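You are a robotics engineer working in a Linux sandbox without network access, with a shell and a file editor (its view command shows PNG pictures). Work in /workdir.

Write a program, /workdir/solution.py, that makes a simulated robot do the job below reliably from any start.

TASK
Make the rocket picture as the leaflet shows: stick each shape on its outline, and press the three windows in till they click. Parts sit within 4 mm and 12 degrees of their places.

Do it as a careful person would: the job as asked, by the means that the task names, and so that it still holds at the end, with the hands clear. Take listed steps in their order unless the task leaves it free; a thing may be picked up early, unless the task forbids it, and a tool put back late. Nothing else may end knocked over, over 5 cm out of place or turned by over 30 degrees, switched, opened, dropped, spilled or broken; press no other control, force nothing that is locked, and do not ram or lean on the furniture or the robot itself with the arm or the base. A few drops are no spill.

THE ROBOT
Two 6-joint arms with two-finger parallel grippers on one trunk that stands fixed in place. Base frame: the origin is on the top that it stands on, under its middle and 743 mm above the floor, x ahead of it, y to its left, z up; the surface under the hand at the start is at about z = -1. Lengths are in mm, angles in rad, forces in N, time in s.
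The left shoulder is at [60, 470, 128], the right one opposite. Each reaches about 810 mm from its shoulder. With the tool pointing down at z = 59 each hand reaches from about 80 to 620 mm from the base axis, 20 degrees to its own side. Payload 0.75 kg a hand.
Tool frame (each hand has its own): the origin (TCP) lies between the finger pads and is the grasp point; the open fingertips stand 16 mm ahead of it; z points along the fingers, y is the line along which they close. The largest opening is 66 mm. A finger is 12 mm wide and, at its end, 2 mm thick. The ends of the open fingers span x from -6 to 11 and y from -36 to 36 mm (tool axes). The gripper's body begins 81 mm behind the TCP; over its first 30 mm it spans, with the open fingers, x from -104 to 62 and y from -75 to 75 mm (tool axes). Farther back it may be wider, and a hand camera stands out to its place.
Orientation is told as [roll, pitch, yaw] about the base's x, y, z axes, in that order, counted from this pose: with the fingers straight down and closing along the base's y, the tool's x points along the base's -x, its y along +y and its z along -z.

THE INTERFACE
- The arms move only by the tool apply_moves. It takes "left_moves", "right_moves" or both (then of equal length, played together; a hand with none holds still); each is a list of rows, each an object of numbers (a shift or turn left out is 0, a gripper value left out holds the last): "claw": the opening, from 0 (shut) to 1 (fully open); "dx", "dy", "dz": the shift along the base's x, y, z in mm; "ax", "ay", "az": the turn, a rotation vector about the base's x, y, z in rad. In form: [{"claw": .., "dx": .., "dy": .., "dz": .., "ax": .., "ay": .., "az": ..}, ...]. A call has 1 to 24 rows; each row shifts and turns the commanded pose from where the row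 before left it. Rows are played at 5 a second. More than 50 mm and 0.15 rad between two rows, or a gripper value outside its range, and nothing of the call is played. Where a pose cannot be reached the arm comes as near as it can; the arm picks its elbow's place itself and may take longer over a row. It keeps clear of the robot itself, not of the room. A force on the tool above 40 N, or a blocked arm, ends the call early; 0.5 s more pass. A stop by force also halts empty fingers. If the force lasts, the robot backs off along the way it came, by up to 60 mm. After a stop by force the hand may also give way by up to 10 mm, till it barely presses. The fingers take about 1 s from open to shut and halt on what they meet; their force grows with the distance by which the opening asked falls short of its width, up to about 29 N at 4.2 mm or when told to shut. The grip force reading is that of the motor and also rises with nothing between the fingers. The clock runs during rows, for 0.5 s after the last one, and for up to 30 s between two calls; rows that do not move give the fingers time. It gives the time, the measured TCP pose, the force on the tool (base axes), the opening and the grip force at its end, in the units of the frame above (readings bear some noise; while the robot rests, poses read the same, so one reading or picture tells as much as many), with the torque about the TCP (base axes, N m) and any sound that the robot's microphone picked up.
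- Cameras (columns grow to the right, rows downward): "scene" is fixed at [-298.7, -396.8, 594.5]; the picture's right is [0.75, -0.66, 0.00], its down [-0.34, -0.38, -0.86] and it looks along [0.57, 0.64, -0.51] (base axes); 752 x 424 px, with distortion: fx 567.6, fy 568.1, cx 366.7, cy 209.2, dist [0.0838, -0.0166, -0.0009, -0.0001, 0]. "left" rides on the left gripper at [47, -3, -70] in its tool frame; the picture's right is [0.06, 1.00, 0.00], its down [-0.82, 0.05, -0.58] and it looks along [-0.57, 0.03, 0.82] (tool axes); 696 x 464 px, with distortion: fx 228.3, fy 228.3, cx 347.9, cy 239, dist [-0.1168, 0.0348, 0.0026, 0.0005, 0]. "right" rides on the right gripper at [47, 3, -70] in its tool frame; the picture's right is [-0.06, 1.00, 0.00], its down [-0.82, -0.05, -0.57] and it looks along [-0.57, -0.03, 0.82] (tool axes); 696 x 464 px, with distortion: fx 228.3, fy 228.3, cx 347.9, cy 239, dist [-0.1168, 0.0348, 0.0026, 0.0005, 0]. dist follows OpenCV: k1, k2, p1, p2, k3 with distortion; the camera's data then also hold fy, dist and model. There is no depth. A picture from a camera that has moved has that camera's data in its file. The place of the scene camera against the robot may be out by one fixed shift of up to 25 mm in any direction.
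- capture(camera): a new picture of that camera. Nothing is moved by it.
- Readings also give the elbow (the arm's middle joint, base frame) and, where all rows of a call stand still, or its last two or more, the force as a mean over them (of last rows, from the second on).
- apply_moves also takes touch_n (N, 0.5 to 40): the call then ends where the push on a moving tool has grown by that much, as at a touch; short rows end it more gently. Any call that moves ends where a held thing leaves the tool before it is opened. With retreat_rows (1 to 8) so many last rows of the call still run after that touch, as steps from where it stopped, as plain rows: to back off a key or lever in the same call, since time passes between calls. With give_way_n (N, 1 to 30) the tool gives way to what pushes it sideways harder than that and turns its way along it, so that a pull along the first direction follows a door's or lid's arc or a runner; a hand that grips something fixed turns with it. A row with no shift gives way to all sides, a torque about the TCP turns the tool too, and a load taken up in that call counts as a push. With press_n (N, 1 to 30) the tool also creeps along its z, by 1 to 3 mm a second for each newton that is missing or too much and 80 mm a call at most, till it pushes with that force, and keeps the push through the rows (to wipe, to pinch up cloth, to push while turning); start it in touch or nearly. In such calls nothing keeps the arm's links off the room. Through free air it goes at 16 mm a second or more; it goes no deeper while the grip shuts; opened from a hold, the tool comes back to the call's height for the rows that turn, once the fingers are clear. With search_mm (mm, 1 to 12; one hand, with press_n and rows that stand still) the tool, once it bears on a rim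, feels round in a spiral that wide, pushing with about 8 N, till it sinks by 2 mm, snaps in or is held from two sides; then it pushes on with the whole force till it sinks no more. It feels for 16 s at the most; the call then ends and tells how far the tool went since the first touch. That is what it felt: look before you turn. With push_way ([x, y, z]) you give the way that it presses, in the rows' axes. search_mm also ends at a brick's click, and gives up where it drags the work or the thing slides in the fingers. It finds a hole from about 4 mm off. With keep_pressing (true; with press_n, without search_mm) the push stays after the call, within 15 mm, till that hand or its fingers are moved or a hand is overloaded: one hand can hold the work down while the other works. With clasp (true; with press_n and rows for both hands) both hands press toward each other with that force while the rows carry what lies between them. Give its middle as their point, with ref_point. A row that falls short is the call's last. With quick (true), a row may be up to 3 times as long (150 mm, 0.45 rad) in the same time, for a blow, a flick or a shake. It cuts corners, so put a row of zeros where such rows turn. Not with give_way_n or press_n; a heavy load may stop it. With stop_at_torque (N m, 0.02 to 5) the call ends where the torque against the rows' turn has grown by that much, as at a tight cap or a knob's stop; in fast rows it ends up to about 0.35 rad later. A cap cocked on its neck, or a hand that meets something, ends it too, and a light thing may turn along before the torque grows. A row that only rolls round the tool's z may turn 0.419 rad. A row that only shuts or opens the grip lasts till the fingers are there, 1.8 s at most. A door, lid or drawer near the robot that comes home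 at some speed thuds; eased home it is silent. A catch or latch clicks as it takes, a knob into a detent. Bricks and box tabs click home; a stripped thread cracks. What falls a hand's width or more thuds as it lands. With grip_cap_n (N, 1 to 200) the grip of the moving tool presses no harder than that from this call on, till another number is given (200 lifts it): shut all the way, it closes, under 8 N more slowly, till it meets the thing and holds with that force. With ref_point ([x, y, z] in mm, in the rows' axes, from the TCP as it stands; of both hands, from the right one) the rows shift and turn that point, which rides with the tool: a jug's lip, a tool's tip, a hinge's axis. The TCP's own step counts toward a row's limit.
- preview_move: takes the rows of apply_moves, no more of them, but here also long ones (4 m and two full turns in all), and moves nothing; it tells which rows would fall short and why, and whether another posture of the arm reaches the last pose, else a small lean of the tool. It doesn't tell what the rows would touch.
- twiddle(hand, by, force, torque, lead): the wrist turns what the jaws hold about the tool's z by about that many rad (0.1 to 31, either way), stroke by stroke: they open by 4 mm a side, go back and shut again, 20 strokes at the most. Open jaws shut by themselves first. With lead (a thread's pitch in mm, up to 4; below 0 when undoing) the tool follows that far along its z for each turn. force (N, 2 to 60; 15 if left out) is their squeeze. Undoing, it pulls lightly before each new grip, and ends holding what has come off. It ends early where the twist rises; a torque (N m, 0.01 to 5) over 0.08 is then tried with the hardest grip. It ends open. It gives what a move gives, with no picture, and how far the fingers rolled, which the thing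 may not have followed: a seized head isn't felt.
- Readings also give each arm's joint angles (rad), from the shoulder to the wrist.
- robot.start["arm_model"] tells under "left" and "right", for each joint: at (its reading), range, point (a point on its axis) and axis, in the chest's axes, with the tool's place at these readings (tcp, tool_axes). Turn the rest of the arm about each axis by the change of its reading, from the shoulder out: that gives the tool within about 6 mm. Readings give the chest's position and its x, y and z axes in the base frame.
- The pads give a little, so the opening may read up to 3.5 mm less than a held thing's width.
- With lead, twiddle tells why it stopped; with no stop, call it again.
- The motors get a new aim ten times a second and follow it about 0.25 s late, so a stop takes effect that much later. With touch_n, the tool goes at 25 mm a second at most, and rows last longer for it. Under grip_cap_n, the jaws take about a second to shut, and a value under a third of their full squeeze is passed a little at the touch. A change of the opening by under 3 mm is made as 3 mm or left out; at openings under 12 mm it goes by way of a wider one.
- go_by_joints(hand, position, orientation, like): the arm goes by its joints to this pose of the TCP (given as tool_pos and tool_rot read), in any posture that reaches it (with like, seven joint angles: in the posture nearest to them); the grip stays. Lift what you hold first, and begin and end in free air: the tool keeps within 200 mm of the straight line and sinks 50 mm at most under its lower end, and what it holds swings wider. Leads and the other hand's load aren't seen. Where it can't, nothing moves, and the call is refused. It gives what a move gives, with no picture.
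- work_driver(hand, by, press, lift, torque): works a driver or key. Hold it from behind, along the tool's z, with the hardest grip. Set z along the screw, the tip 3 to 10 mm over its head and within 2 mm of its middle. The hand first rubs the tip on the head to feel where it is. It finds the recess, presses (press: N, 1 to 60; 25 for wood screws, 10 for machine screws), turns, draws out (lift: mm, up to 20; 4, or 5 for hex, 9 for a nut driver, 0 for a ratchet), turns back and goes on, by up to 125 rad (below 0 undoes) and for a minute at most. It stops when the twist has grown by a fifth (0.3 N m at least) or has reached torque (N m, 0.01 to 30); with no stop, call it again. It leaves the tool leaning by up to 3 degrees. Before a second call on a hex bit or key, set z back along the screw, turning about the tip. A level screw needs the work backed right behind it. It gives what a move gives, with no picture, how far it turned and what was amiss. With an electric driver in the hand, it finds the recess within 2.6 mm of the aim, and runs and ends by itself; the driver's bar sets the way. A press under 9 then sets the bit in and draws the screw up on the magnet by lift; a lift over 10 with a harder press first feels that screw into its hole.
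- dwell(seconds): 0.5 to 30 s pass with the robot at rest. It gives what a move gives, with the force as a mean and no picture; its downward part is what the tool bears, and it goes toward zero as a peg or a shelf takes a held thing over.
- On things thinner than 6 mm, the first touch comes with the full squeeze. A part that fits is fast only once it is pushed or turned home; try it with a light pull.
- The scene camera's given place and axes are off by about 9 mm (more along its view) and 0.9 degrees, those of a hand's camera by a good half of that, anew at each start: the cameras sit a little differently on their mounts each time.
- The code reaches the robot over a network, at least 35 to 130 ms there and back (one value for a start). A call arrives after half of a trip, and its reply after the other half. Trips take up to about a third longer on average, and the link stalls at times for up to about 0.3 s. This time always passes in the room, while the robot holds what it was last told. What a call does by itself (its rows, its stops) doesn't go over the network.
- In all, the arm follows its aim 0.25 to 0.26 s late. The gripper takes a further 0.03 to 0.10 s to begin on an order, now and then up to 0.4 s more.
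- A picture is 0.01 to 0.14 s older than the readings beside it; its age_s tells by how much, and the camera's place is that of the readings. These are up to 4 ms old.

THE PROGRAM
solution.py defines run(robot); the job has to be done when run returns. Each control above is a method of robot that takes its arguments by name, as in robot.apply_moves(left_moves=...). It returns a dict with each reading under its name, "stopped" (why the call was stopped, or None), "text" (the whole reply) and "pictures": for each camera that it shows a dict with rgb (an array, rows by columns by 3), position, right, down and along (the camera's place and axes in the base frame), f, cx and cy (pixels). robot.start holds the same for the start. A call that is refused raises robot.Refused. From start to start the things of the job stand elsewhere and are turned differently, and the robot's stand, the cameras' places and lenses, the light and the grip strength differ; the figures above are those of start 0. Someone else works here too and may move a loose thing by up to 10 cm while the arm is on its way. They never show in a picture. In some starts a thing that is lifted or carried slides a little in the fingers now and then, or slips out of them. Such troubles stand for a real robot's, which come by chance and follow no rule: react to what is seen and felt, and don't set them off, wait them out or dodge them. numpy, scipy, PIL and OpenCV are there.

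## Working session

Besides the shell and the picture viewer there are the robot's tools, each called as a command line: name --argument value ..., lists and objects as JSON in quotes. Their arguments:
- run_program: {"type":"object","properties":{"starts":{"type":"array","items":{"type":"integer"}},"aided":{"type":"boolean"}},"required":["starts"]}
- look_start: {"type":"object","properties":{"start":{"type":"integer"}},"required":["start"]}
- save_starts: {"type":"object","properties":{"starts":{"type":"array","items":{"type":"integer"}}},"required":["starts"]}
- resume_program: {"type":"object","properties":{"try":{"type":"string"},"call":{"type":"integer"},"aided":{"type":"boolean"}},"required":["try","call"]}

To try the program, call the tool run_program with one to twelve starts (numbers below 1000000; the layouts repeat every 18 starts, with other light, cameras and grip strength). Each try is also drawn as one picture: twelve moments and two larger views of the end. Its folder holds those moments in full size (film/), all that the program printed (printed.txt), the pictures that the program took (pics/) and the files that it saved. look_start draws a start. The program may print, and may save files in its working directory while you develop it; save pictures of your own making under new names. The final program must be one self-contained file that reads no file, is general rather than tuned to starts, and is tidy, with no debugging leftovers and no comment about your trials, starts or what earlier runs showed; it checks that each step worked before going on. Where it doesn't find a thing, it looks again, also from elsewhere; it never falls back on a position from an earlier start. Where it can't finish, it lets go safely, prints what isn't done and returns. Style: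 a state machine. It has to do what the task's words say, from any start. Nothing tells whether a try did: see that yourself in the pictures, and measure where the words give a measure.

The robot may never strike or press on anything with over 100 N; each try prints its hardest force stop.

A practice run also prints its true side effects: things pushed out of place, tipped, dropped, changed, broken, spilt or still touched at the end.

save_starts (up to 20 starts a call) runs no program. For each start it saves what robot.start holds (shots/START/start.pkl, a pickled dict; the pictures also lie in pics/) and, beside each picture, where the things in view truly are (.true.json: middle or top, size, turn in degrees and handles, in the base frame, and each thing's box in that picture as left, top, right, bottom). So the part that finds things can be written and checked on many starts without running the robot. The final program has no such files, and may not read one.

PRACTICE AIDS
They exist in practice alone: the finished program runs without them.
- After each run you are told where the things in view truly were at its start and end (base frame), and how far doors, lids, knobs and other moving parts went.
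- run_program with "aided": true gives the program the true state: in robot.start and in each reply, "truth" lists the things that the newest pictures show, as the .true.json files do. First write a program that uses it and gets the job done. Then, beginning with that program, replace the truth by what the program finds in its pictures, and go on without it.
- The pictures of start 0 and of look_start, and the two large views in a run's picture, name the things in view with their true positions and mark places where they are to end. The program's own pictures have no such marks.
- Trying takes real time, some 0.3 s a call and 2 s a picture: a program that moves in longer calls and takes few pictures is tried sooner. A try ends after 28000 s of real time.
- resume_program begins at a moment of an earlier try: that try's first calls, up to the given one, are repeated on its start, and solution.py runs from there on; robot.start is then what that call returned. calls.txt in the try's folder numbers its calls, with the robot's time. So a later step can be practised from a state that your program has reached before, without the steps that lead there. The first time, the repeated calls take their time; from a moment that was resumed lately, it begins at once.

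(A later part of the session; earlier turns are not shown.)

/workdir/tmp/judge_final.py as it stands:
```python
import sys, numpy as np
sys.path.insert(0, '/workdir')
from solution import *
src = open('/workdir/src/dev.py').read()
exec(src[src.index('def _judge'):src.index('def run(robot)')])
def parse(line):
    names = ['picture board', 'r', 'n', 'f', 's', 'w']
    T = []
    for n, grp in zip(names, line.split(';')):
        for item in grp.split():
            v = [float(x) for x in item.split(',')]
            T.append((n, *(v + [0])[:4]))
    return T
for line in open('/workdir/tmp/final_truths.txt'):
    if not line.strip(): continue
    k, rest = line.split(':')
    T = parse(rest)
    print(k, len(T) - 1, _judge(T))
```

View /workdir/runs/043_start103/film.png

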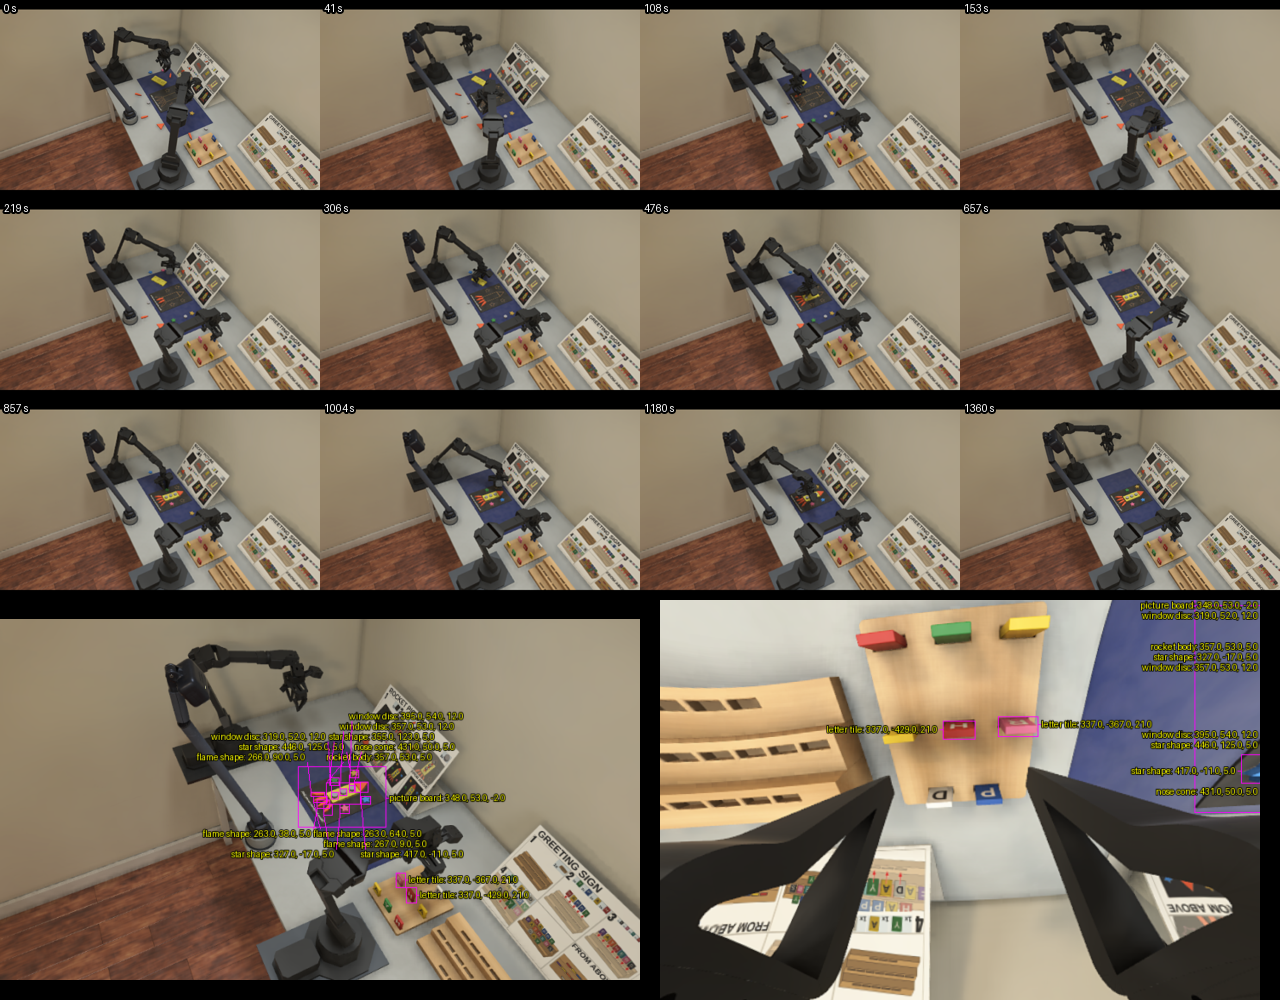

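run_program --starts '[106,107,108,109,110,111]'

```text
start 106: the program ran to its end; ended at 908 s after 418 calls; force stops 0; side effects: none; picture: runs/044_start106/film.png
truly, at the start (base frame, mm): picture board middle [288.0, 66.0, -1.0], turned -77.0 degrees; rocket body middle [-15.0, 268.0, 0.0], turned -12.0 degrees; nose cone middle [373.0, -106.0, 2.0], turned -154.0 degrees; flame shape middle [186.0, 277.0, 2.0], turned -145.0 degrees; flame shape middle [294.0, 280.0, 2.0], turned 51.0 degrees; flame shape middle [37.0, 129.0, 0.0], turned 56.0 degrees; flame shape middle [92.0, -97.0, 0.0], turned -116.0 degrees; star shape middle [342.0, -192.0, 2.0], turned -130.0 degrees; star shape middle [190.0, 184.0, 2.0], turned -39.0 degrees; star shape middle [236.0, -137.0, 2.0], turned -178.0 degrees; star shape middle [124.0, 283.0, 2.0], turned -161.0 degrees; window disc middle [392.0, -277.0, 2.0], turned -58.0 degrees; window disc middle [477.0, -169.0, 3.0], turned 70.0 degrees; window disc middle [73.0, 10.0, 2.0], turned -6.0 degrees; letter tile middle [368.0, -329.0, 22.0], turned -77.0 degrees; leaflet middle [561.0, 132.0, 128.0], turned -77.0 degrees
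truly, at the end (base frame, mm): picture board middle [285.0, 74.0, -1.0], turned -78.0 degrees; rocket body middle [293.0, 75.0, 6.0], turned 102.0 degrees; nose cone middle [373.0, -106.0, 2.0], turned -154.0 degrees; flame shape middle [199.0, 69.0, 6.0], turned -87.0 degrees; flame shape middle [204.0, 43.0, 6.0], turned -69.0 degrees; flame shape middle [213.0, 17.0, 6.0], turned -51.0 degrees; flame shape middle [196.0, 98.0, 6.0], turned -108.0 degrees; star shape middle [342.0, -192.0, 2.0], turned -130.0 degrees; star shape middle [190.0, 184.0, 2.0], turned -39.0 degrees; star shape middle [236.0, -137.0, 2.0], turned -178.0 degrees; star shape middle [124.0, 283.0, 2.0], turned -161.0 degrees; window disc middle [256.0, 67.0, 13.0], turned -85.0 degrees; window disc middle [477.0, -169.0, 3.0], turned 70.0 degrees; window disc middle [73.0, 10.0, 2.0], turned -6.0 degrees; letter tile middle [299.0, -408.0, 22.0], turned -77.0 degrees; letter tile middle [313.0, -468.0, 22.0], turned -77.0 degrees
Not done: window, window, window, nose, pink star, green star, blue star, gold star

start 107: the program ran to its end; ended at 1040 s after 478 calls; force stops 0; side effects: none; picture: runs/044_start107/film.png
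truly, at the start (base frame, mm): picture board middle [336.0, 72.0, 1.0], turned -86.0 degrees; rocket body middle [307.0, 287.0, 4.0], turned 16.0 degrees; nose cone middle [454.0, -116.0, 4.0], turned 123.0 degrees; flame shape middle [179.0, 279.0, 4.0], turned -173.0 degrees; flame shape middle [396.0, 411.0, 3.0], turned 2.0 degrees; flame shape middle [289.0, -152.0, 4.0], turned 39.0 degrees; flame shape middle [128.0, -184.0, 2.0], turned 165.0 degrees; star shape middle [372.0, -89.0, 4.0], turned 163.0 degrees; star shape middle [312.0, 430.0, 2.0], turned -51.0 degrees; star shape middle [326.0, -237.0, 4.0], turned 31.0 degrees; star shape middle [205.0, 430.0, 2.0], turned 0.0 degrees; window disc middle [93.0, 57.0, 4.0], turned 123.0 degrees; window disc middle [134.0, 129.0, 4.0], turned -134.0 degrees; window disc middle [415.0, -198.0, 5.0], turned -21.0 degrees; letter tile middle [273.0, -337.0, 24.0], turned -86.0 degrees; letter tile middle [358.0, -330.0, 24.0], turned -86.0 degrees
truly, at the end (base frame, mm): picture board middle [332.0, 74.0, 1.0], turned -86.0 degrees; rocket body middle [339.0, 75.0, 8.0], turned 94.0 degrees; nose cone middle [414.0, 86.0, 8.0], turned 34.0 degrees; flame shape middle [248.0, 80.0, 8.0], turned -95.0 degrees; flame shape middle [248.0, 107.0, 8.0], turned -113.0 degrees; flame shape middle [249.0, 55.0, 8.0], turned -77.0 degrees; flame shape middle [253.0, 27.0, 8.0], turned -59.0 degrees; star shape middle [425.0, 148.0, 8.0], turned -86.0 degrees; star shape middle [402.0, 11.0, 8.0], turned 126.0 degrees; star shape middle [337.0, 143.0, 8.0], turned 130.0 degrees; star shape middle [311.0, 4.0, 8.0], turned 58.0 degrees; window disc middle [339.0, 75.0, 15.0], turned 118.0 degrees; window disc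 middle [301.0, 72.0, 15.0], turned -99.0 degrees; window disc middle [377.0, 78.0, 15.0], turned 106.0 degrees; letter tile middle [367.0, -454.0, 24.0], turned -86.0 degrees; letter tile middle [283.0, -460.0, 24.0], turned -86.0 degrees

start 108: the program ran to its end; ended at 1088 s after 517 calls; force stops 0; side effects: none; picture: runs/044_start108/film.png
truly, at the start (base frame, mm): picture board middle [360.0, 184.0, 4.0], turned -94.0 degrees; rocket body middle [367.0, 362.0, 7.0], turned -60.0 degrees; nose cone middle [455.0, -9.0, 7.0], turned -115.0 degrees; flame shape middle [189.0, 193.0, 5.0], turned 14.0 degrees; flame shape middle [265.0, 408.0, 7.0], turned -37.0 degrees; flame shape middle [193.0, -18.0, 6.0], turned 127.0 degrees; flame shape middle [90.0, 27.0, 5.0], turned -136.0 degrees; star shape middle [335.0, -48.0, 7.0], turned 81.0 degrees; star shape middle [458.0, 561.0, 5.0], turned -80.0 degrees; star shape middle [82.0, 127.0, 5.0], turned 25.0 degrees; star shape middle [486.0, 411.0, 7.0], turned 127.0 degrees; window disc middle [394.0, -105.0, 8.0], turned 16.0 degrees; window disc middle [339.0, -164.0, 7.0], turned 89.0 degrees; window disc middle [315.0, 45.0, 8.0], turned 25.0 degrees; letter tile middle [322.0, -217.0, 27.0], turned -94.0 degrees; letter tile middle [237.0, -211.0, 27.0], turned -94.0 degrees
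truly, at the end (base frame, mm): picture board middle [357.0, 187.0, 4.0], turned -94.0 degrees; rocket body middle [365.0, 186.0, 11.0], turned -94.0 degrees; nose cone middle [441.0, 175.0, 11.0], turned 146.0 degrees; flame shape middle [271.0, 180.0, 11.0], turned -85.0 degrees; flame shape middle [277.0, 234.0, 11.0], turned -121.0 degrees; flame shape middle [272.0, 207.0, 11.0], turned -103.0 degrees; flame shape middle [273.0, 153.0, 11.0], turned -67.0 degrees; star shape middle [463.0, 248.0, 11.0], turned -94.0 degrees; star shape middle [420.0, 112.0, 11.0], turned -168.0 degrees; star shape middle [375.0, 259.0, 11.0], turned -22.0 degrees; star shape middle [328.0, 122.0, 11.0], turned -22.0 degrees; window disc middle [403.0, 183.0, 18.0], turned 43.0 degrees; window disc middle [365.0, 186.0, 18.0], turned 84.0 degrees; window disc middle [327.0, 188.0, 18.0], turned 51.0 degrees; letter tile middle [313.0, -341.0, 27.0], turned -94.0 degrees; letter stand middle [303.0, -554.0, 39.0], turned -94.0 degrees

start 109: the program ran to its end; ended at 537 s after 226 calls; force stops 0; side effects: none; picture: runs/044_start109/film.png
truly, at the start (base frame, mm): picture board middle [356.0, 1.0, 3.0], turned -96.0 degrees; rocket body middle [248.0, 293.0, 6.0], turned -125.0 degrees; nose cone middle [428.0, -254.0, 6.0], turned 138.0 degrees; flame shape middle [473.0, 174.0, 6.0], turned -13.0 degrees; flame shape middle [62.0, 94.0, 5.0], turned 102.0 degrees; flame shape middle [299.0, -323.0, 6.0], turned 14.0 degrees; flame shape middle [324.0, -162.0, 6.0], turned 160.0 degrees; star shape middle [289.0, -240.0, 6.0], turned -92.0 degrees; star shape middle [146.0, 37.0, 5.0], turned -26.0 degrees; star shape middle [379.0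, -166.0, 6.0], turned -139.0 degrees; star shape middle [350.0, 145.0, 6.0], turned 84.0 degrees; window disc middle [234.0, -158.0, 8.0], turned -167.0 degrees; window disc middle [155.0, -30.0, 6.0], turned -83.0 degrees; window disc middle [435.0, -168.0, 8.0], turned -27.0 degrees; letter tile middle [301.0, -398.0, 27.0], turned -96.0 degrees; letter tile middle [217.0, -389.0, 27.0], turned -96.0 degrees
truly, at the end (base frame, mm): picture board middle [355.0, 2.0, 3.0], turned -96.0 degrees; rocket body middle [248.0, 293.0, 6.0], turned -125.0 degrees; nose cone middle [428.0, -254.0, 6.0], turned 138.0 degrees; flame shape middle [269.0, -3.0, 10.0], turned -88.0 degrees; flame shape middle [-7.0, 89.0, 5.0], turned 103.0 degrees; flame shape middle [279.0, 51.0, 10.0], turned -124.0 degrees; flame shape middle [272.0, 24.0, 10.0], turned -106.0 degrees; star shape middle [289.0, -240.0, 6.0], turned -92.0 degrees; star shape middle [146.0, 37.0, 5.0], turned -26.0 degrees; star shape middle [379.0, -166.0, 6.0], turned -139.0 degrees; star shape middle [350.0, 145.0, 6.0], turned 84.0 degrees; window disc middle [234.0, -158.0, 8.0], turned -167.0 degrees; window disc middle [155.0, -30.0, 6.0], turned -83.0 degrees; window disc middle [435.0, -168.0, 8.0], turned -27.0 degrees; letter tile middle [294.0, -460.0, 27.0], turned -96.0 degrees; letter tile middle [301.0, -398.0, 27.0], turned -96.0 degrees
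Stopped in PICK: out of reach
Stopped in PICK: out of reach
Stopped in PICK: out of reach
Stopped in PICK: out of reach
Stopped in PICK: out of reach
Not done: flame, body, window, window, window, nose, pink star, green star, blue star, gold star

start 110: the program ran to its end; ended at 961 s after 426 calls; force stops 0; side effects: none; picture: runs/044_start110/film.png
truly, at the start (base frame, mm): picture board middle [347.0, 19.0, 0.0], turned -95.0 degrees; rocket body middle [361.0, 203.0, 3.0], turned -7.0 degrees; nose cone middle [349.0, -240.0, 3.0], turned 56.0 degrees; flame shape middle [499.0, 170.0, 3.0], turned 165.0 degrees; flame shape middle [362.0, 292.0, 3.0], turned -100.0 degrees; flame shape middle [167.0, 160.0, 2.0], turned 92.0 degrees; flame shape middle [71.0, -113.0, 2.0], turned -128.0 degrees; star shape middle [267.0, -156.0, 3.0], turned 134.0 degrees; star shape middle [160.0, 280.0, 2.0], turned -94.0 degrees; star shape middle [149.0, -131.0, 2.0], turned -178.0 degrees; star shape middle [472.0, 268.0, 3.0], turned -94.0 degrees; window disc middle [427.0, -159.0, 5.0], turned 94.0 degrees; window disc middle [191.0, -318.0, 3.0], turned 153.0 degrees; window disc middle [173.0, 89.0, 3.0], turned -79.0 degrees; letter tile middle [289.0, -387.0, 24.0], turned -96.0 degrees; letter tile middle [370.0, -427.0, 24.0], turned -96.0 degrees
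truly, at the end (base frame, mm): picture board middle [343.0, 21.0, 0.0], turned -95.0 degrees; rocket body middle [350.0, 19.0, 7.0], turned 85.0 degrees; nose cone middle [425.0, 6.0, 7.0], turned 145.0 degrees; flame shape middle [257.0, -13.0, 7.0], turned -68.0 degrees; flame shape middle [259.0, 42.0, 7.0], turned -104.0 degrees; flame shape middle [255.0, 16.0, 7.0], turned -86.0 degrees; flame shape middle [264.0, 68.0, 7.0], turned -122.0 degrees; star shape middle [444.0, 79.0, 7.0], turned -168.0 degrees; star shape middle [402.0, -52.0, 7.0], turned 49.0 degrees; star shape middle [359.0, 91.0, 7.0], turned 48.0 degrees; star shape middle [314.0, -48.0, 7.0], turned -167.0 degrees; window disc middle [350.0, 19.0, 15.0], turned -8.0 degrees; window disc middle [388.0, 16.0, 15.0], turned 34.0 degrees; window disc middle [312.0, 22.0, 15.0], turned -84.0 degrees; letter tile middle [370.0, -427.0, 24.0], turned -96.0 degrees; letter tile middle [283.0, -449.0, 24.0], turned -96.0 degrees

start 111: the program ran to its end; ended at 906 s after 423 calls; force stops 0; side effects: none; picture: runs/044_start111/film.png
truly, at the start (base frame, mm): picture board middle [253.0, 139.0, 2.0], turned -78.0 degrees; rocket body middle [283.0, 344.0, 5.0], turned -54.0 degrees; nose cone middle [355.0, -114.0, 5.0], turned 36.0 degrees; flame shape middle [285.0, 435.0, 5.0], turned 83.0 degrees; flame shape middle [147.0, 352.0, 5.0], turned 149.0 degrees; flame shape middle [150.0, -30.0, 5.0], turned 26.0 degrees; flame shape middle [19.0, 141.0, 3.0], turned 123.0 degrees; star shape middle [222.0, -224.0, 3.0], turned -77.0 degrees; star shape middle [39.0, 309.0, 3.0], turned -102.0 degrees; star shape middle [186.0, -147.0, 5.0], turned -118.0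 degrees; star shape middle [197.0, 421.0, 5.0], turned 63.0 degrees; window disc middle [193.0, -8.0, 6.0], turned 161.0 degrees; window disc middle [387.0, -24.0, 6.0], turned -9.0 degrees; window disc middle [283.0, -15.0, 6.0], turned -172.0 degrees; letter tile middle [324.0, -258.0, 25.0], turned -78.0 degrees; leaflet middle [519.0, 230.0, 131.0], turned -78.0 degrees
truly, at the end (base frame, mm): picture board middle [250.0, 142.0, 2.0], turned -78.0 degrees; rocket body middle [257.0, 144.0, 9.0], turned 101.0 degrees; nose cone middle [342.0, 161.0, 9.0], turned -79.0 degrees; flame shape middle [161.0, 165.0, 9.0], turned -105.0 degrees; flame shape middle [179.0, 86.0, 9.0], turned -52.0 degrees; flame shape middle [165.0, 137.0, 9.0], turned -87.0 degrees; flame shape middle [170.0, 112.0, 9.0], turned -70.0 degrees; star shape middle [334.0, 227.0, 9.0], turned -150.0 degrees; star shape middle [330.0, 89.0, 9.0], turned -78.0 degrees; star shape middle [247.0, 213.0, 9.0], turned 137.0 degrees; star shape middle [239.0, 70.0, 9.0], turned 66.0 degrees; window disc middle [257.0, 144.0, 16.0], turned -159.0 degrees; window disc middle [295.0, 151.0, 16.0], turned 0.0 degrees; window disc middle [220.0, 137.0, 16.0], turned 168.0 degrees; letter tile middle [349.0, -380.0, 25.0], turned -78.0 degrees; letter tile middle [266.0, -397.0, 25.0], turned -78.0 degrees
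```

```bash
cd /workdir && ls -la src && cat build.sh && wc -l src/*.py && cat >> tmp/final_truths.txt <<'EOF'
107: 332,74,1,-86; 339,75,8,94; 414,86,8,34; 248,80,8,-95 248,107,8,-113 249,55,8,-77 253,27,8,-59; 425,148,8,-86 402,11,8,126 337,143,8,130 311,4,8,58; 339,75,15 301,72,15 377,78,15
108: 357,187,4,-94; 365,186,11,-94; 441,175,11,146; 271,180,11,-85 277,234,11,-121 272,207,11,-103 273,153,11,-67; 463,248,11,-94 420,112,11,-168 375,259,11,-22 328,122,11,-22; 403,183,18 365,186,18 327,188,18
110: 343,21,0,-95; 350,19,7,85; 425,6,7,145; 257,-13,7,-68 259,42,7,-104 255,16,7,-86 264,68,7,-122; 444,79,7,-168 402,-52,7,49 359,91,7,48 314,-48,7,-167; 350,19,15 388,16,15 312,22,15
111: 250,142,2,-78; 257,144,9,101; 342,161,9,-79; 161,165,9,-105 179,86,9,-52 165,137,9,-87 170,112,9,-70; 334,227,9,-150 330,89,9,-78 247,213,9,137 239,70,9,66; 257,144,16 295,151,16 220,137,16
EOF
timeout 60 python tmp/judge_final.py | tail -4
```

```text
total 124
drwxr-xr-x  2 agent agent  4096 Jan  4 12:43 .
drwxr-xr-x 16 agent agent  4096 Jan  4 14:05 ..
-rw-r--r--  1 agent agent  4219 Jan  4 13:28 1_geometry.py
-rw-r--r--  1 agent agent  3534 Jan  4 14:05 2_kit.py
-rw-r--r--  1 agent agent 24589 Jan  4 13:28 3_vision.py
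-rw-r--r--  1 agent agent 10071 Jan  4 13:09 4_arm.py
-rw-r--r--  1 agent agent  8659 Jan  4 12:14 5_scene.py
-rw-r--r--  1 agent agent 12746 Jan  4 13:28 6_plan.py
-rw-r--r--  1 agent agent 24986 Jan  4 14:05 7_job.py
-rw-r--r--  1 agent agent  3025 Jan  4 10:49 dev.py
-rw-r--r--  1 agent agent  3560 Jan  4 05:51 kin0.py
#!/bin/bash
cd /workdir
if [ "$1" = final ]; then python final.py; else cat src/[1-9]*.py "$@" src/dev.py > solution.py; fi
cat src/[1-9]*.py > tmp/lib.py
python3 -m py_compile solution.py
  121 src/1_geometry.py
   95 src/2_kit.py
  471 src/3_vision.py
  207 src/4_arm.py
  149 src/5_scene.py
  245 src/6_plan.py
  524 src/7_job.py
   53 src/dev.py
   69 src/kin0.py
 1934 total
107 13 JUDGE 13/13 r1.1/0 n1.1/0 f2.2/0 f1.7/0 f0.7/0 f1.1/0 s2.0/0 s1.6/4 s0.9/0 s0.7/0 w1.1/14 w1.1/14 w1.2/14
108 13 JUDGE 13/13 r0.4/0 n3.1/0 f0.9/0 f1.4/0 f1.6/0 f0.9/0 s1.7/0 s1.7/2 s1.4/0 s1.7/0 w0.8/14 w0.4/14 w1.1/14
110 13 JUDGE 13/13 r1.6/0 n1.7/0 f1.2/0 f0.8/0 f2.7/0 f0.7/0 s3.0/1 s0.9/0 s0.7/1 s0.7/0 w1.6/15 w1.3/15 w2.0/15
111 13 JUDGE 13/13 r0.9/1 n0.8/1 f0.7/0 f1.1/1 f0.9/0 f0.9/1 s1.4/0 s0.7/0 s1.7/1 s0.8/0 w0.9/14 w0.6/14 w1.4/14
```

View /workdir/runs/044_start106/film.png

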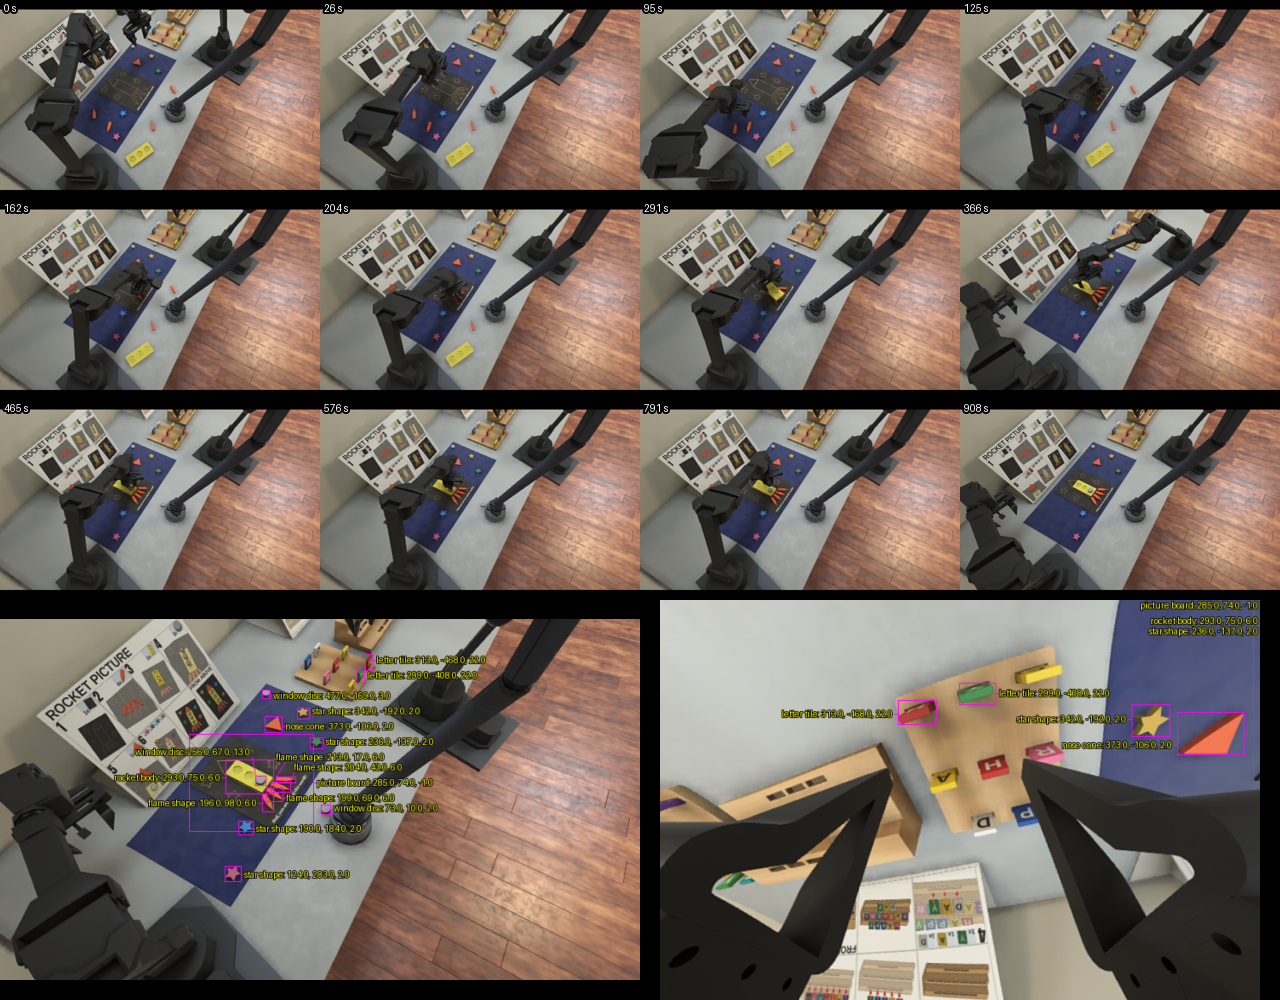

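View /workdir/runs/044_start109/film.png

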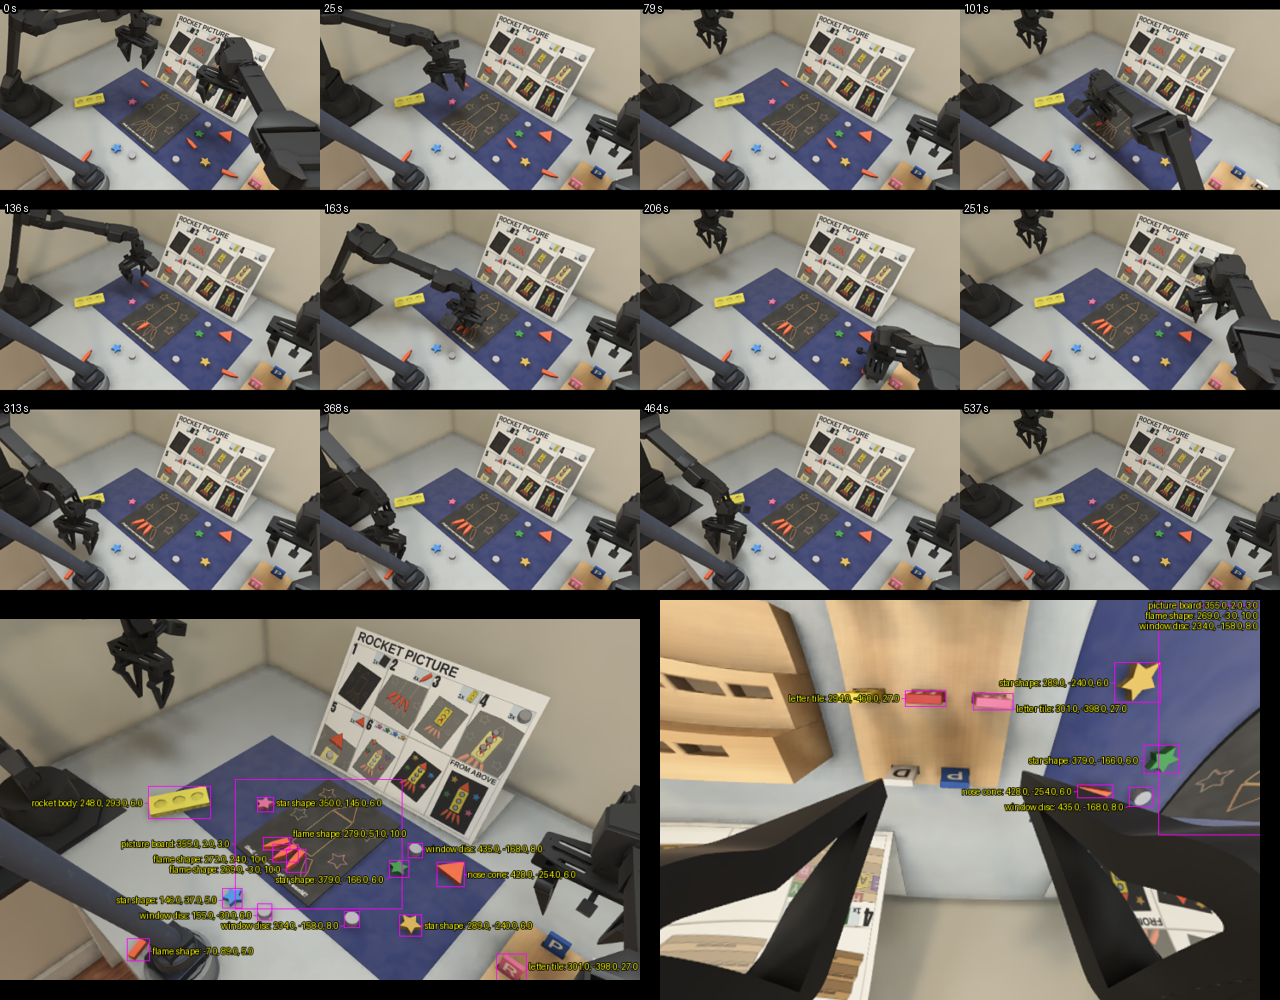

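```bash
cd /workdir && cat src/7_job.py
```

```text
# ----------------------------------------------------------------------------------------------- the job

TRIES_PER_STEP, MOST_SURVEYS, MOST_MISHAPS = 12, 4, 20
GRIP_FORCE, STICK_FORCE, CLICK_FORCE = 22, 10, 31
PLACE_TOLERANCE, TURN_TOLERANCE = 4.0, np.radians(12)
NEAT, PASSABLE = 0.6, 0.82  # Errors as shares of the tolerance: what is asked at first, and what may stay in the end.
SURE, LIKELY = 0.62, 0.5  # Shares of a part's edges that a picture shows where they belong.
BLOOM = 0.8  # Bright edges spread in a picture, so that a part looks this much nearer than it is.


class State(Enum):
    SURVEY = auto()
    CHOOSE = auto()
    SEARCH = auto()
    LOOK_ROUND = auto()
    FIND_BOARD = auto()
    INSPECT = auto()
    PICK = auto()
    LIFT = auto()
    CARRY = auto()
    PUT_BACK = auto()
    LAY_DOWN = auto()
    STICK = auto()
    INSERT = auto()
    PRESS = auto()
    CHECK = auto()
    TICK_OFF = auto()
    RECOVER = auto()
    REVIEW = auto()
    WITHDRAW = auto()
    DONE = auto()


@dataclass(eq=False)
class Step:
    """One part to fit: a window's place is in the body's frame, any other in the board's."""
    kind: Kind
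    place: np.ndarray
    tries: int = 0
    misses: int = 0
    part: Part = None

    def accepts(self, error, leniency=0):
        """Whether the part may stay. Each time that it may not, a little less is asked of it."""
        good = error <= np.interp(self.misses + leniency, (0, 4), (NEAT, PASSABLE))
        self.misses += not good
        return good


class Job:
    """The state machine. Each state is the method of its name and returns the next state."""

    def __init__(self, robot):
        self.robot = robot
        self.arms = [Arm(robot, "left"), Arm(robot, "right")]
        self.steps = [Step(*outline) for outline in OUTLINES]
        self.steps[5:5] = [Step(WINDOW, shift(0, y, BODY.height - SOCKET_DEPTH)) for y in SOCKETS]
        self.scene = self.planner = self.step = self.part = self.plan = self.held = None
        self.surveys = self.mishaps = 0
        self.after_laying = State.CHOOSE

    def run(self):
        state = State.SURVEY
        while state is not State.DONE:
            dbg(state.name, self.step and self.step.kind.name)
            try:
                state = getattr(self, state.name.lower())()
            except (Blocked, self.robot.Refused) as reason:
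                print(f"Stopped in {state.name}: {reason}")
                dbg("!! stopped", reason)
                self.mishaps += 1
                state = State.RECOVER if self.mishaps < MOST_MISHAPS + 6 else State.DONE
        if self.held is not None:
            with suppress(Blocked, self.robot.Refused):
                self.arm.set_fingers(FULL_OPENING)
        if self.wanted():
            print("Not done:", ", ".join(kind.name for kind in self.wanted()))

    def look(self, arm):
        arm.picture = Picture(self.robot.capture(camera=arm.side)["pictures"][arm.side], arm)
        return arm.picture

    def travel(self, arm, goal, opening=None):
        """Brings one hand to a pose above the table, once the other is out of its way."""
        for other in self.arms:
            if other is not arm and apart(other.pose(), other.home) > 20:
                self.arm = other
                other.follow(self.planner.route(other, other.home), 45, FULL_OPENING)
        self.arm = arm
        if apart(arm.pose(), arm.home) < 20 and self.held is None:
            arm.anchor()
        cargo = [] if self.held is None else [carry(self.held, lifted(self.part.kind.outline))]
        try:
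            arm.follow(self.planner.route(arm, goal, *cargo), 45, opening)
            dbg("  travel", step_between(arm.pose(), goal) * [1, 1, 1, 57, 57, 57])
            if norm(fingertips(arm.pose()) - fingertips(goal)) > 15:
                raise Blocked("the hand fell short")
        except Blocked:
            if self.held is None or arm.holds(self.plan.width):
                self.planner.shun(arm, goal)
            raise

    @staticmethod
    def table_views(arm, swing):
        """Poses from which a hand sees its side of the table, shifted by the swing."""
        return [swing @ shift(x, y * arm.sign, z) @ turn(y=pitch) @ DOWN
                for x, y, z, pitch in ((380, 330, 240, -0.15), (270, 230, 240, 0), (150, 170, 220, 0.3))]

    @staticmethod
    def board_views(arm, board):
        """Poses from which a hand sees the board, each in another posture."""
        way = np.r_[board[:2, 3] - arm.shoulder[:2], 0]
        distance, bearing = norm(way), np.arctan2(way[1], way[0])
        for reach, height, yaw in ((470, 400, 0), (530, 330, bearing), (390, 350, bearing + 1.3 * arm.sign)):
            reach = min(reach, distance + 60)
            lean = min(0.8 * np.arctan2(distance - reach, height), 0.5)
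            yield (shift(*(arm.shoulder + way * reach / distance)[:2], height)
                   @ turn(*np.cross(way / distance, [0, 0, lean])) @ turn(z=yaw) @ shift(z=-arm.hand) @ DOWN)

    def tour(self, arm, views):
        """Takes a picture from each of these poses, high above the table."""
        self.arm, pictures = arm, []
        for view in views:
            arm.follow([arm.inverse(view)], opening=FULL_OPENING)
            pictures.append(self.look(arm))
        return pictures

    def wanted(self):
        return [step.kind for step in self.steps if step.part is None]

    def body(self):
        return next(part for part in self.scene.stuck if part.kind is BODY)

    def place_of(self, step):
        return self.scene.board @ (self.body().pose @ step.place if step.kind is WINDOW else step.place)

    def goal(self):
        """Where to aim the present part. Flames, body and nose are set a little apart, to leave the fingers room."""
        offset = {FLAME: -0.6, BODY: -1.2}.get(self.step.kind, 0.0)
        if self.step.kind is NOSE:
            offset = np.clip(self.body().pose[1, 3] - BODY_PLACE[1, 3] + 1.1, -0.8, 2)
        return self.place_of(self.step) @ shift(y=offset)

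    def survey(self):
        """Looks over the table with each hand, calibrates the arms on the board, and finds the parts."""
        if self.surveys >= MOST_SURVEYS:
            return State.DONE
        swing = shift(-12 * self.surveys, 45 * np.sin(2 * self.surveys))
        self.surveys += 1
        for arm in self.arms:
            arm.anchor()
        self.arm = self.arms[1]
        self.arm.follow([self.arm.inverse(self.arm.home)])
        pictures, sightings = [], []

        def sight_board(new):
            for picture in new:
                picture.refresh()
                pictures.append(picture)
                fit = search_board(picture, 0)
                if fit.count > 90 and fit.share > 0.6:
                    sightings.append((picture, inv(picture.camera) @ fit.pose, fit.information))

        for arm in self.arms:
            first = self.tour(arm, self.table_views(arm, swing))
            mount, share = fit_mount(first)
            dbg("mount", share)
            if share < 0.5 and self.surveys < MOST_SURVEYS:
                return State.SURVEY
            arm.mount = mount
            arm.gains = grey_gains(first)
            sight_board(first)
            board = sightings[-1][0].camera @ sightings[-1][1] if sightings else shift(330, 0)
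            sight_board(self.tour(arm, [*self.board_views(arm, swing @ board), arm.home]))
        if any(sum(picture.arm is arm for picture, _, _ in sightings) < 2 for arm in self.arms):
            return State.SURVEY
        board, misfits = calibrate(self.arms, sightings)
        dbg("cal", misfits)
        if np.median(misfits) > 6:
            return State.SURVEY
        for picture in pictures:
            picture.refresh()
        self.scene = Scene(board, pictures, self.arms)
        self.planner = Planner(self.scene, self.arms)
        self.scene.take_stock(pictures, self.wanted())
        dbg_cal(self)
        return State.CHOOSE

    def choose(self):
        """Plans the next step: clears its outline, rolls a fallen flame over, or brings a part to its place."""
        self.step = next((step for step in self.steps if step.part is None), None)
        if self.mishaps >= MOST_MISHAPS or self.step is not None and self.step.tries >= TRIES_PER_STEP:
            return State.WITHDRAW
        if self.step is None:
            return State.REVIEW
        self.step.tries += 1
        self.after_laying = State.CHOOSE
        self.arm.anchor()
        in_the_way = self.scene.lying_on(self.step.kind, self.goal())
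        parts = in_the_way or [part for part in self.scene.loose if part.kind.upright is self.step.kind]
        if len(in_the_way) > 1 or any(part.kind.upright is not self.step.kind for part in in_the_way):
            plans = {part: self.planner.put_aside(part) for part in parts}
        else:
            plans = ({part: self.planner.plan(part, self.goal()) for part in parts if part.kind is self.step.kind}
                     or {part: self.planner.roll(part) for part in parts})
        if cheapest(plans.values()).cost == np.inf:
            plans = {other: self.planner.put_aside(other) for part in parts for other in self.scene.neighbours(part)}
        dbg("  plans", [(round(float(plan.cost), 1), plan.final) for plan in plans.values()])
        if cheapest(plans.values()).cost == np.inf:
            return State.SEARCH
        self.part, self.plan = min(plans.items(), key=lambda item: item[1].cost)
        self.planner.note(self.plan)
        return State.INSPECT

    def search(self):
        """Looks over the whole table again, from other places than before."""
        pictures = []
        swing = shift(30 * np.sin(2 * self.step.tries), 60 * np.cos(2 * self.step.tries))
        for arm in self.arms:
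            views = self.table_views(arm, swing)
            self.travel(arm, views[0], FULL_OPENING)
            pictures += self.tour(arm, [*views, *self.board_views(arm, swing @ self.scene.board), arm.home])
        self.scene.take_stock(pictures, self.wanted())
        return State.CHOOSE

    def sight_part(self, arm, view):
        """Looks for the chosen part from a pose. Gives the picture if it shows the part."""
        self.travel(arm, view, FULL_OPENING)
        picture = self.look(arm)
        return picture if self.part in self.scene.update(picture, self.part.pose) else None

    def look_round(self):
        """Looks from higher up for a part that is not where it was."""
        for height in (220, 330):
            if self.sight_part(*self.planner.overhead(self.part.pose, height)):
                self.part.pose[2, 3] = self.scene.ground(self.part.pose, self.part)
                return State.CHOOSE
        return State.SEARCH

    def inspect(self):
        """Measures the part from two sides, where the lines of sight cross. The second view is above the grip."""
        part, kind, plan, rays = self.part, self.part.kind, self.plan, []
        hover = HOVER @ plan.tool_at_source()
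        for view in (self.planner.beside(plan.arm, hover, part), hover):
            picture = self.sight_part(plan.arm, view)
            if picture is None:
                return State.FIND_BOARD
            if apart(part.pose, plan.source) > 12 or part.kind is not kind:
                return State.CHOOSE
            rays.append((picture.camera[:3, 3], carry(part.pose, np.array([0, 0, kind.height / 2]))))
        (point, miss), (eye, by_size) = crossing(rays), rays[1]
        dbg("  crossing", point - by_size, round(miss, 2), round(point[2] - kind.height / 2 - self.scene.ground(part.pose, part), 1))
        if miss > 1 or norm(point - by_size) > 10:
            return State.CHOOSE
        found = shift(*((point - by_size) / 2 + BLOOM * (by_size - eye) / (eye - by_size)[2])) @ part.pose
        turns = [norm(step_between(plan.source, found @ twin)[3:]) for twin in kind.twins]
        part.pose = plan.source = found @ kind.twins[np.argmin(turns)]
        cost = self.planner.cost(plan.arm, plan.tool_at_source(), part, plan.width, PICK_MARGIN)
        return State.PICK if min(turns) < 0.3 and cost < np.inf else State.CHOOSE

    def pick(self):
        """Grips the part, and goes on only if the fingers have stopped at its width."""
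        arm, plan = self.arm, self.plan
        opening = plan.width + 2 * PICK_MARGIN
        arm.descend(plan.tool_at_source(), 1.3 if self.part.kind is NOSE else 2, opening)
        arm.set_fingers(0, grip_cap_n=GRIP_FORCE)
        dbg("  grip", arm.read("opening"), arm.read("finger_force"), round(slant(self.plan.grip @ DOWN), 1))
        if not arm.holds(plan.width):
            arm.set_fingers(opening)
            arm.rise(HOVER[2, 3])
            return State.CHOOSE
        self.held = inv(arm.pose()) @ plan.source @ plan.lean
        self.held[1, 3] = inv(plan.grip)[1, 3]
        return State.LIFT

    def lift(self):
        """Lifts the part. A shape on the board is peeled off first, or its glue might take the board along."""
        arm, kind = self.arm, self.part.kind
        if kind in SHAPES and self.scene.on_board(self.part):
            arm.follow([arm.inverse(self.planner.peeling(arm, kind, self.held))], 1.5)
        arm.rise(HOVER[2, 3])
        return State.CARRY

    def sight_held(self, picture):
        """Finds how the part lies between the fingers, where it may have slid."""
        def attempts(slides, spread):
            return [fit_part(picture, self.part.kind, picture.tool @ shift(x, 0, z) @ self.held, spread,
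                             (6, 4, 3, 2, 2), shaded=True) for x, z in slides]

        fit = max(attempts([(0, 0), (2.5, 0), (-2.5, 0)], [2, 2, 0.2, 0.015, 0.015, 0.1]), key=Fit.merit)
        if fit.share < 0.65:
            loose = attempts([(x, z) for x in (-7, -3.5, 0, 3.5, 7) for z in (0, 3)], [3, 3, 2, 0.1, 0.1, 0.2])
            dbg("  loose fit", round(fit.share, 2), max(each.share for each in loose))
            fit = max([fit] + loose, key=lambda each: each.share + 0.12 * (each is fit))
        dbg("  held", vector_of(inv(picture.tool @ self.held) @ fit.pose) * [1, 1, 1, 57, 57, 57], fit.count, round(fit.share, 2), picture.opening)
        if fit.share > LIKELY:
            self.held = inv(picture.tool) @ fit.pose
        return fit.share > LIKELY

    def sight_board(self, picture, guess=None):
        """Corrects the board's pose, most exactly under the hand."""
        guess = self.scene.board if guess is None else guess
        pivot = shift(*carry(inv(guess), picture.tool[:3, 3])[:2])
        others = [(kind, guess @ inv(self.scene.board) @ pose) for kind, pose in self.scene.fitted()]
        others += [(part.kind, picture.tool @ self.held if part is self.part and self.held is not None else part.pose)
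                   for part in self.scene.loose]
        for reaches in ((9, 6, 4, 2, 2), (24, 16, 10, 6, 4, 2, 2)):
            fit = fit_pose(picture, lambda pose: board_marks(picture, pose), guess,
                           [reaches[0] / 2, reaches[0] / 2, 2, 0.004, 0.004, reaches[0] / 400], reaches, pivot, others)
            dbg("  board", vector_of(inv(self.scene.board @ pivot) @ fit.pose @ pivot) * [1, 1, 1, 57, 57, 57], fit.count, round(fit.share, 2))
            if fit.share > 0.7 and fit.count > 18:
                self.scene.board = levelled(fit.pose @ pivot) @ inv(pivot)
                return True
        return False

    def find_board(self):
        """Where something is not as expected, first makes sure of the board, which may have been moved."""
        for height in (300, 360):
            picture = self.look_down_on(self.scene.board, height)
            board = self.scene.board
            guess, _ = match_shape(picture, SLAB, board[:2, 3], board[2, 3] - SLAB.height, 120)
            guess = max((guess @ twin @ shift(z=SLAB.height) for twin in SLAB.twins),
                        key=lambda pose: pose[0, :2] @ board[0, :2])
            if self.sight_board(picture) or self.sight_board(picture, guess):
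                break
        return State.LOOK_ROUND if self.part in self.scene.loose else State.CHOOSE

    def sight_body(self, picture):
        """Corrects the pose of the body, most exactly at the hole that the window has to meet."""
        body, place = self.body(), self.step.place
        others = [(kind, pose) for kind, pose in self.scene.parts(self.part) if kind is not BODY]
        for size, reaches in ((1, (4, 3, 2, 2)), (4, (12, 8, 4, 2, 2))):
            fit = fit_part(picture, BODY, self.scene.board @ body.pose, [size, size, 0.2, 0.004, 0.004, size / 100],
                           reaches, others + [(WINDOW, picture.tool @ self.held)], shaded=True)
            dbg("  body", vector_of(inv(self.scene.board @ body.pose) @ fit.pose) * [1, 1, 1, 57, 57, 57], fit.count, round(fit.share, 2))
            if fit.share > SURE:
                body.pose = inv(self.scene.board) @ levelled(fit.pose @ place) @ inv(place)
                return

    def put_back(self):
        """Brings a part that cannot be fitted now to where it can be laid down."""
        self.plan = self.planner.put_back(self.part, self.plan)
        self.planner.note(self.plan)
        self.travel(self.arm, HOVER @ self.plan.tool_at_goal())
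        return State.LAY_DOWN

    def carry(self):
        """Brings the part above its goal, and measures both in one picture."""
        twin = inv(self.goal()) @ self.plan.goal
        self.travel(self.arm, shift(z=28) @ self.plan.tool_at_goal())
        if not self.arm.holds(self.plan.width):
            return State.RECOVER
        picture = self.look(self.arm)
        seen = self.sight_held(picture)
        if not self.plan.final:
            return State.LAY_DOWN
        if not self.sight_board(picture):
            self.after_laying = State.FIND_BOARD
            return State.PUT_BACK
        if not seen:
            self.plan.final = False
            return State.PUT_BACK
        if self.part.kind is WINDOW:
            self.sight_body(picture)
        self.plan.goal = self.goal() @ twin
        return State.INSERT if self.part.kind is WINDOW else State.STICK

    def let_go(self):
        arm = self.arm
        arm.lower(0, 0)
        self.part.pose = levelled(arm.pose() @ self.held)
        self.held = None
        arm.set_fingers(self.plan.width + 2 * RELEASE_MARGIN)
        arm.rise(HOVER[2, 3])

    def lay_down(self):
        """Lays the part on the table, to be taken anew."""
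        tool = self.plan.goal @ inv(self.held)
        self.arm.descend(shift(z=4) @ tool, 4)
        self.arm.touch_down(tool)
        self.let_go()
        self.part.pose[2, 3] = self.scene.ground(self.part.pose, self.part)
        return self.after_laying if self.part.kind in KINDS else State.LOOK_ROUND

    def stick(self):
        """Sets a shape on its outline and presses it on."""
        arm, tool = self.arm, self.plan.goal @ inv(self.held)
        self.after_laying = State.SEARCH
        arm.descend(shift(z=4.5) @ tool, 3)
        arm.line_up(tool, 0.7)
        arm.touch_down(tool)
        if fingertips(arm.pose())[2] > fingertips(tool)[2] + 3.5:
            raise Blocked("something lies on the outline")
        for force in (STICK_FORCE, 1.6 * STICK_FORCE):
            arm.lower(0, force)
            if arm.bearing() > 0.8 * STICK_FORCE:
                break
        dbg("  landed", fingertips(arm.pose()) - fingertips(tool))
        self.let_go()
        return State.CHECK

    def insert(self):
        """Sets a window loosely into its hole."""
        arm, tool = self.arm, self.plan.goal @ inv(self.held)
        arm.descend(shift(z=SOCKET_DEPTH + 3) @ tool, 2.5)
        arm.line_up(shift(z=SOCKET_DEPTH) @ tool, 0.3)
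        for each in self.arms:
            each.sounds.clear()
        arm.touch_down(tool)
        dbg("  landed", fingertips(arm.pose()) - fingertips(tool))
        self.let_go()
        return State.CHECK

    def sight_placed(self, picture, step, guess, least_share):
        """Finds a step's part near its place. Gives its pose, and its error as a share of the tolerance."""
        kind, place = step.kind, self.place_of(step)
        others = [each for each in self.scene.fitted() if each[0] is WINDOW]

        def best_fit(guesses):
            return max((fit_part(picture, kind, pose, [3, 3, 0.3, 0.01, 0.01, 0.1], (6, 4, 2, 2), others, shaded, 0.5)
                        for pose in guesses for shaded in (False, True)), key=lambda each: each.count)

        fit = best_fit([place, shift(z=place[2, 3] - guess[2, 3]) @ guess])
        if fit.share < SURE:
            fit = best_fit([fit.pose] + [place @ shift(*way) for way in ring([6], 6)])
        if fit.share < SURE:
            fit = fit_tilted(picture, kind, fit, others)
        error = inv(place @ shift(z=kind.height)) @ fit.pose @ shift(z=kind.height)
        twist = abs(wrapped(heading(error), 2 * np.pi / kind.symmetry)) * (kind is not WINDOW)
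        distance = norm(error[:3, 3]) + twist * max(SOCKETS) * (kind is BODY)
        dbg("  placed", error[:3, 3], round(np.degrees(twist), 1), fit.count, round(fit.share, 2), round(slant(fit.pose), 2), kind.name)
        if fit.share < least_share or shows_glue(picture, kind, fit.pose):
            return guess, np.inf
        return levelled(fit.pose), max(distance / PLACE_TOLERANCE, max(twist, slant(error)) / TURN_TOLERANCE)

    def look_down_on(self, place, height):
        self.travel(*self.planner.overhead(place, height), FULL_OPENING)
        return self.look(self.arm)

    def check(self):
        """Looks whether the part lies on its place; if not, it is taken up again."""
        self.arm.set_fingers(FULL_OPENING)
        for height, least_share in ((None, SURE), (170, LIKELY)):
            picture = self.look_down_on(self.goal(), height) if height else self.look(self.arm)
            board_seen = self.sight_board(picture)
            self.part.pose, error = self.sight_placed(picture, self.step, self.part.pose, least_share)
            if board_seen and error < np.inf:
                break
        else:
            return State.FIND_BOARD
        if not self.step.accepts(error):
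            return State.CHOOSE
        return State.PRESS if self.part.kind is WINDOW else State.TICK_OFF

    def clicked(self):
        return any(word in sound for arm in self.arms for sound in arm.sounds for word in ("snap", "click"))

    def press(self):
        """Presses a window with the shut fingers, harder and harder until it clicks."""
        arm, tool = self.planner.pressing(self.goal() @ shift(z=WINDOW.height))
        self.travel(arm, shift(z=30) @ tool, 0)
        arm.descend(shift(z=5) @ tool, 3)
        arm.line_up(tool, 1.5)
        arm.touch_down(tool)
        for force in range(12, 55, 6):
            if self.clicked() or arm.bearing() > CLICK_FORCE:
                break
            arm.lower(0, force)
        arm.lower(0, 0)
        arm.rise(30)
        return State.TICK_OFF if self.clicked() else State.CHOOSE

    def tick_off(self):
        """Notes the part as fitted."""
        self.scene.loose.remove(self.part)
        self.step.part = Part(self.part.kind, inv(self.scene.board) @ self.part.pose)
        if self.part.kind is WINDOW:
            self.scene.windows.append(self.step.place)
        else:
            self.scene.stuck.append(self.step.part)
        self.planner.tried.clear()
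        return State.CHOOSE

    def recover(self):
        """Backs off after a stop. A part that is still held is laid down; one that has fallen is looked for."""
        arm = self.arm
        arm.rise(20)
        arm.anchor()
        if self.scene is None:
            return State.SURVEY
        if self.held is None:
            return State.CHOOSE
        if arm.read("opening") > 5:
            return State.PUT_BACK
        self.part.pose = levelled(arm.pose() @ self.held)
        self.part.pose[2, 3] = self.scene.ground(self.part.pose, self.part)
        self.held = None
        return State.FIND_BOARD

    def review(self):
        """Looks straight down on each shape of the finished picture. One that has shifted is done again."""
        for step in [step for step in self.steps if step.kind is not WINDOW]:
            picture = self.look_down_on(self.place_of(step), 180)
            if not self.sight_board(picture):
                self.mishaps += 1
                return State.FIND_BOARD
            pose, error = self.sight_placed(picture, step, self.scene.board @ step.part.pose, LIKELY)
            step.part.pose = inv(self.scene.board) @ pose
            if not step.accepts(error, leniency=2):
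                self.scene.stuck.remove(step.part)
                self.scene.loose.append(Part(step.kind, pose))
                step.part = None
                return State.CHOOSE
        return State.WITHDRAW

    def withdraw(self):
        """Takes the hand clear of the work."""
        self.travel(self.arm, self.arm.home, FULL_OPENING)
        return State.DONE


def run(robot):
    Job(robot).run()
```

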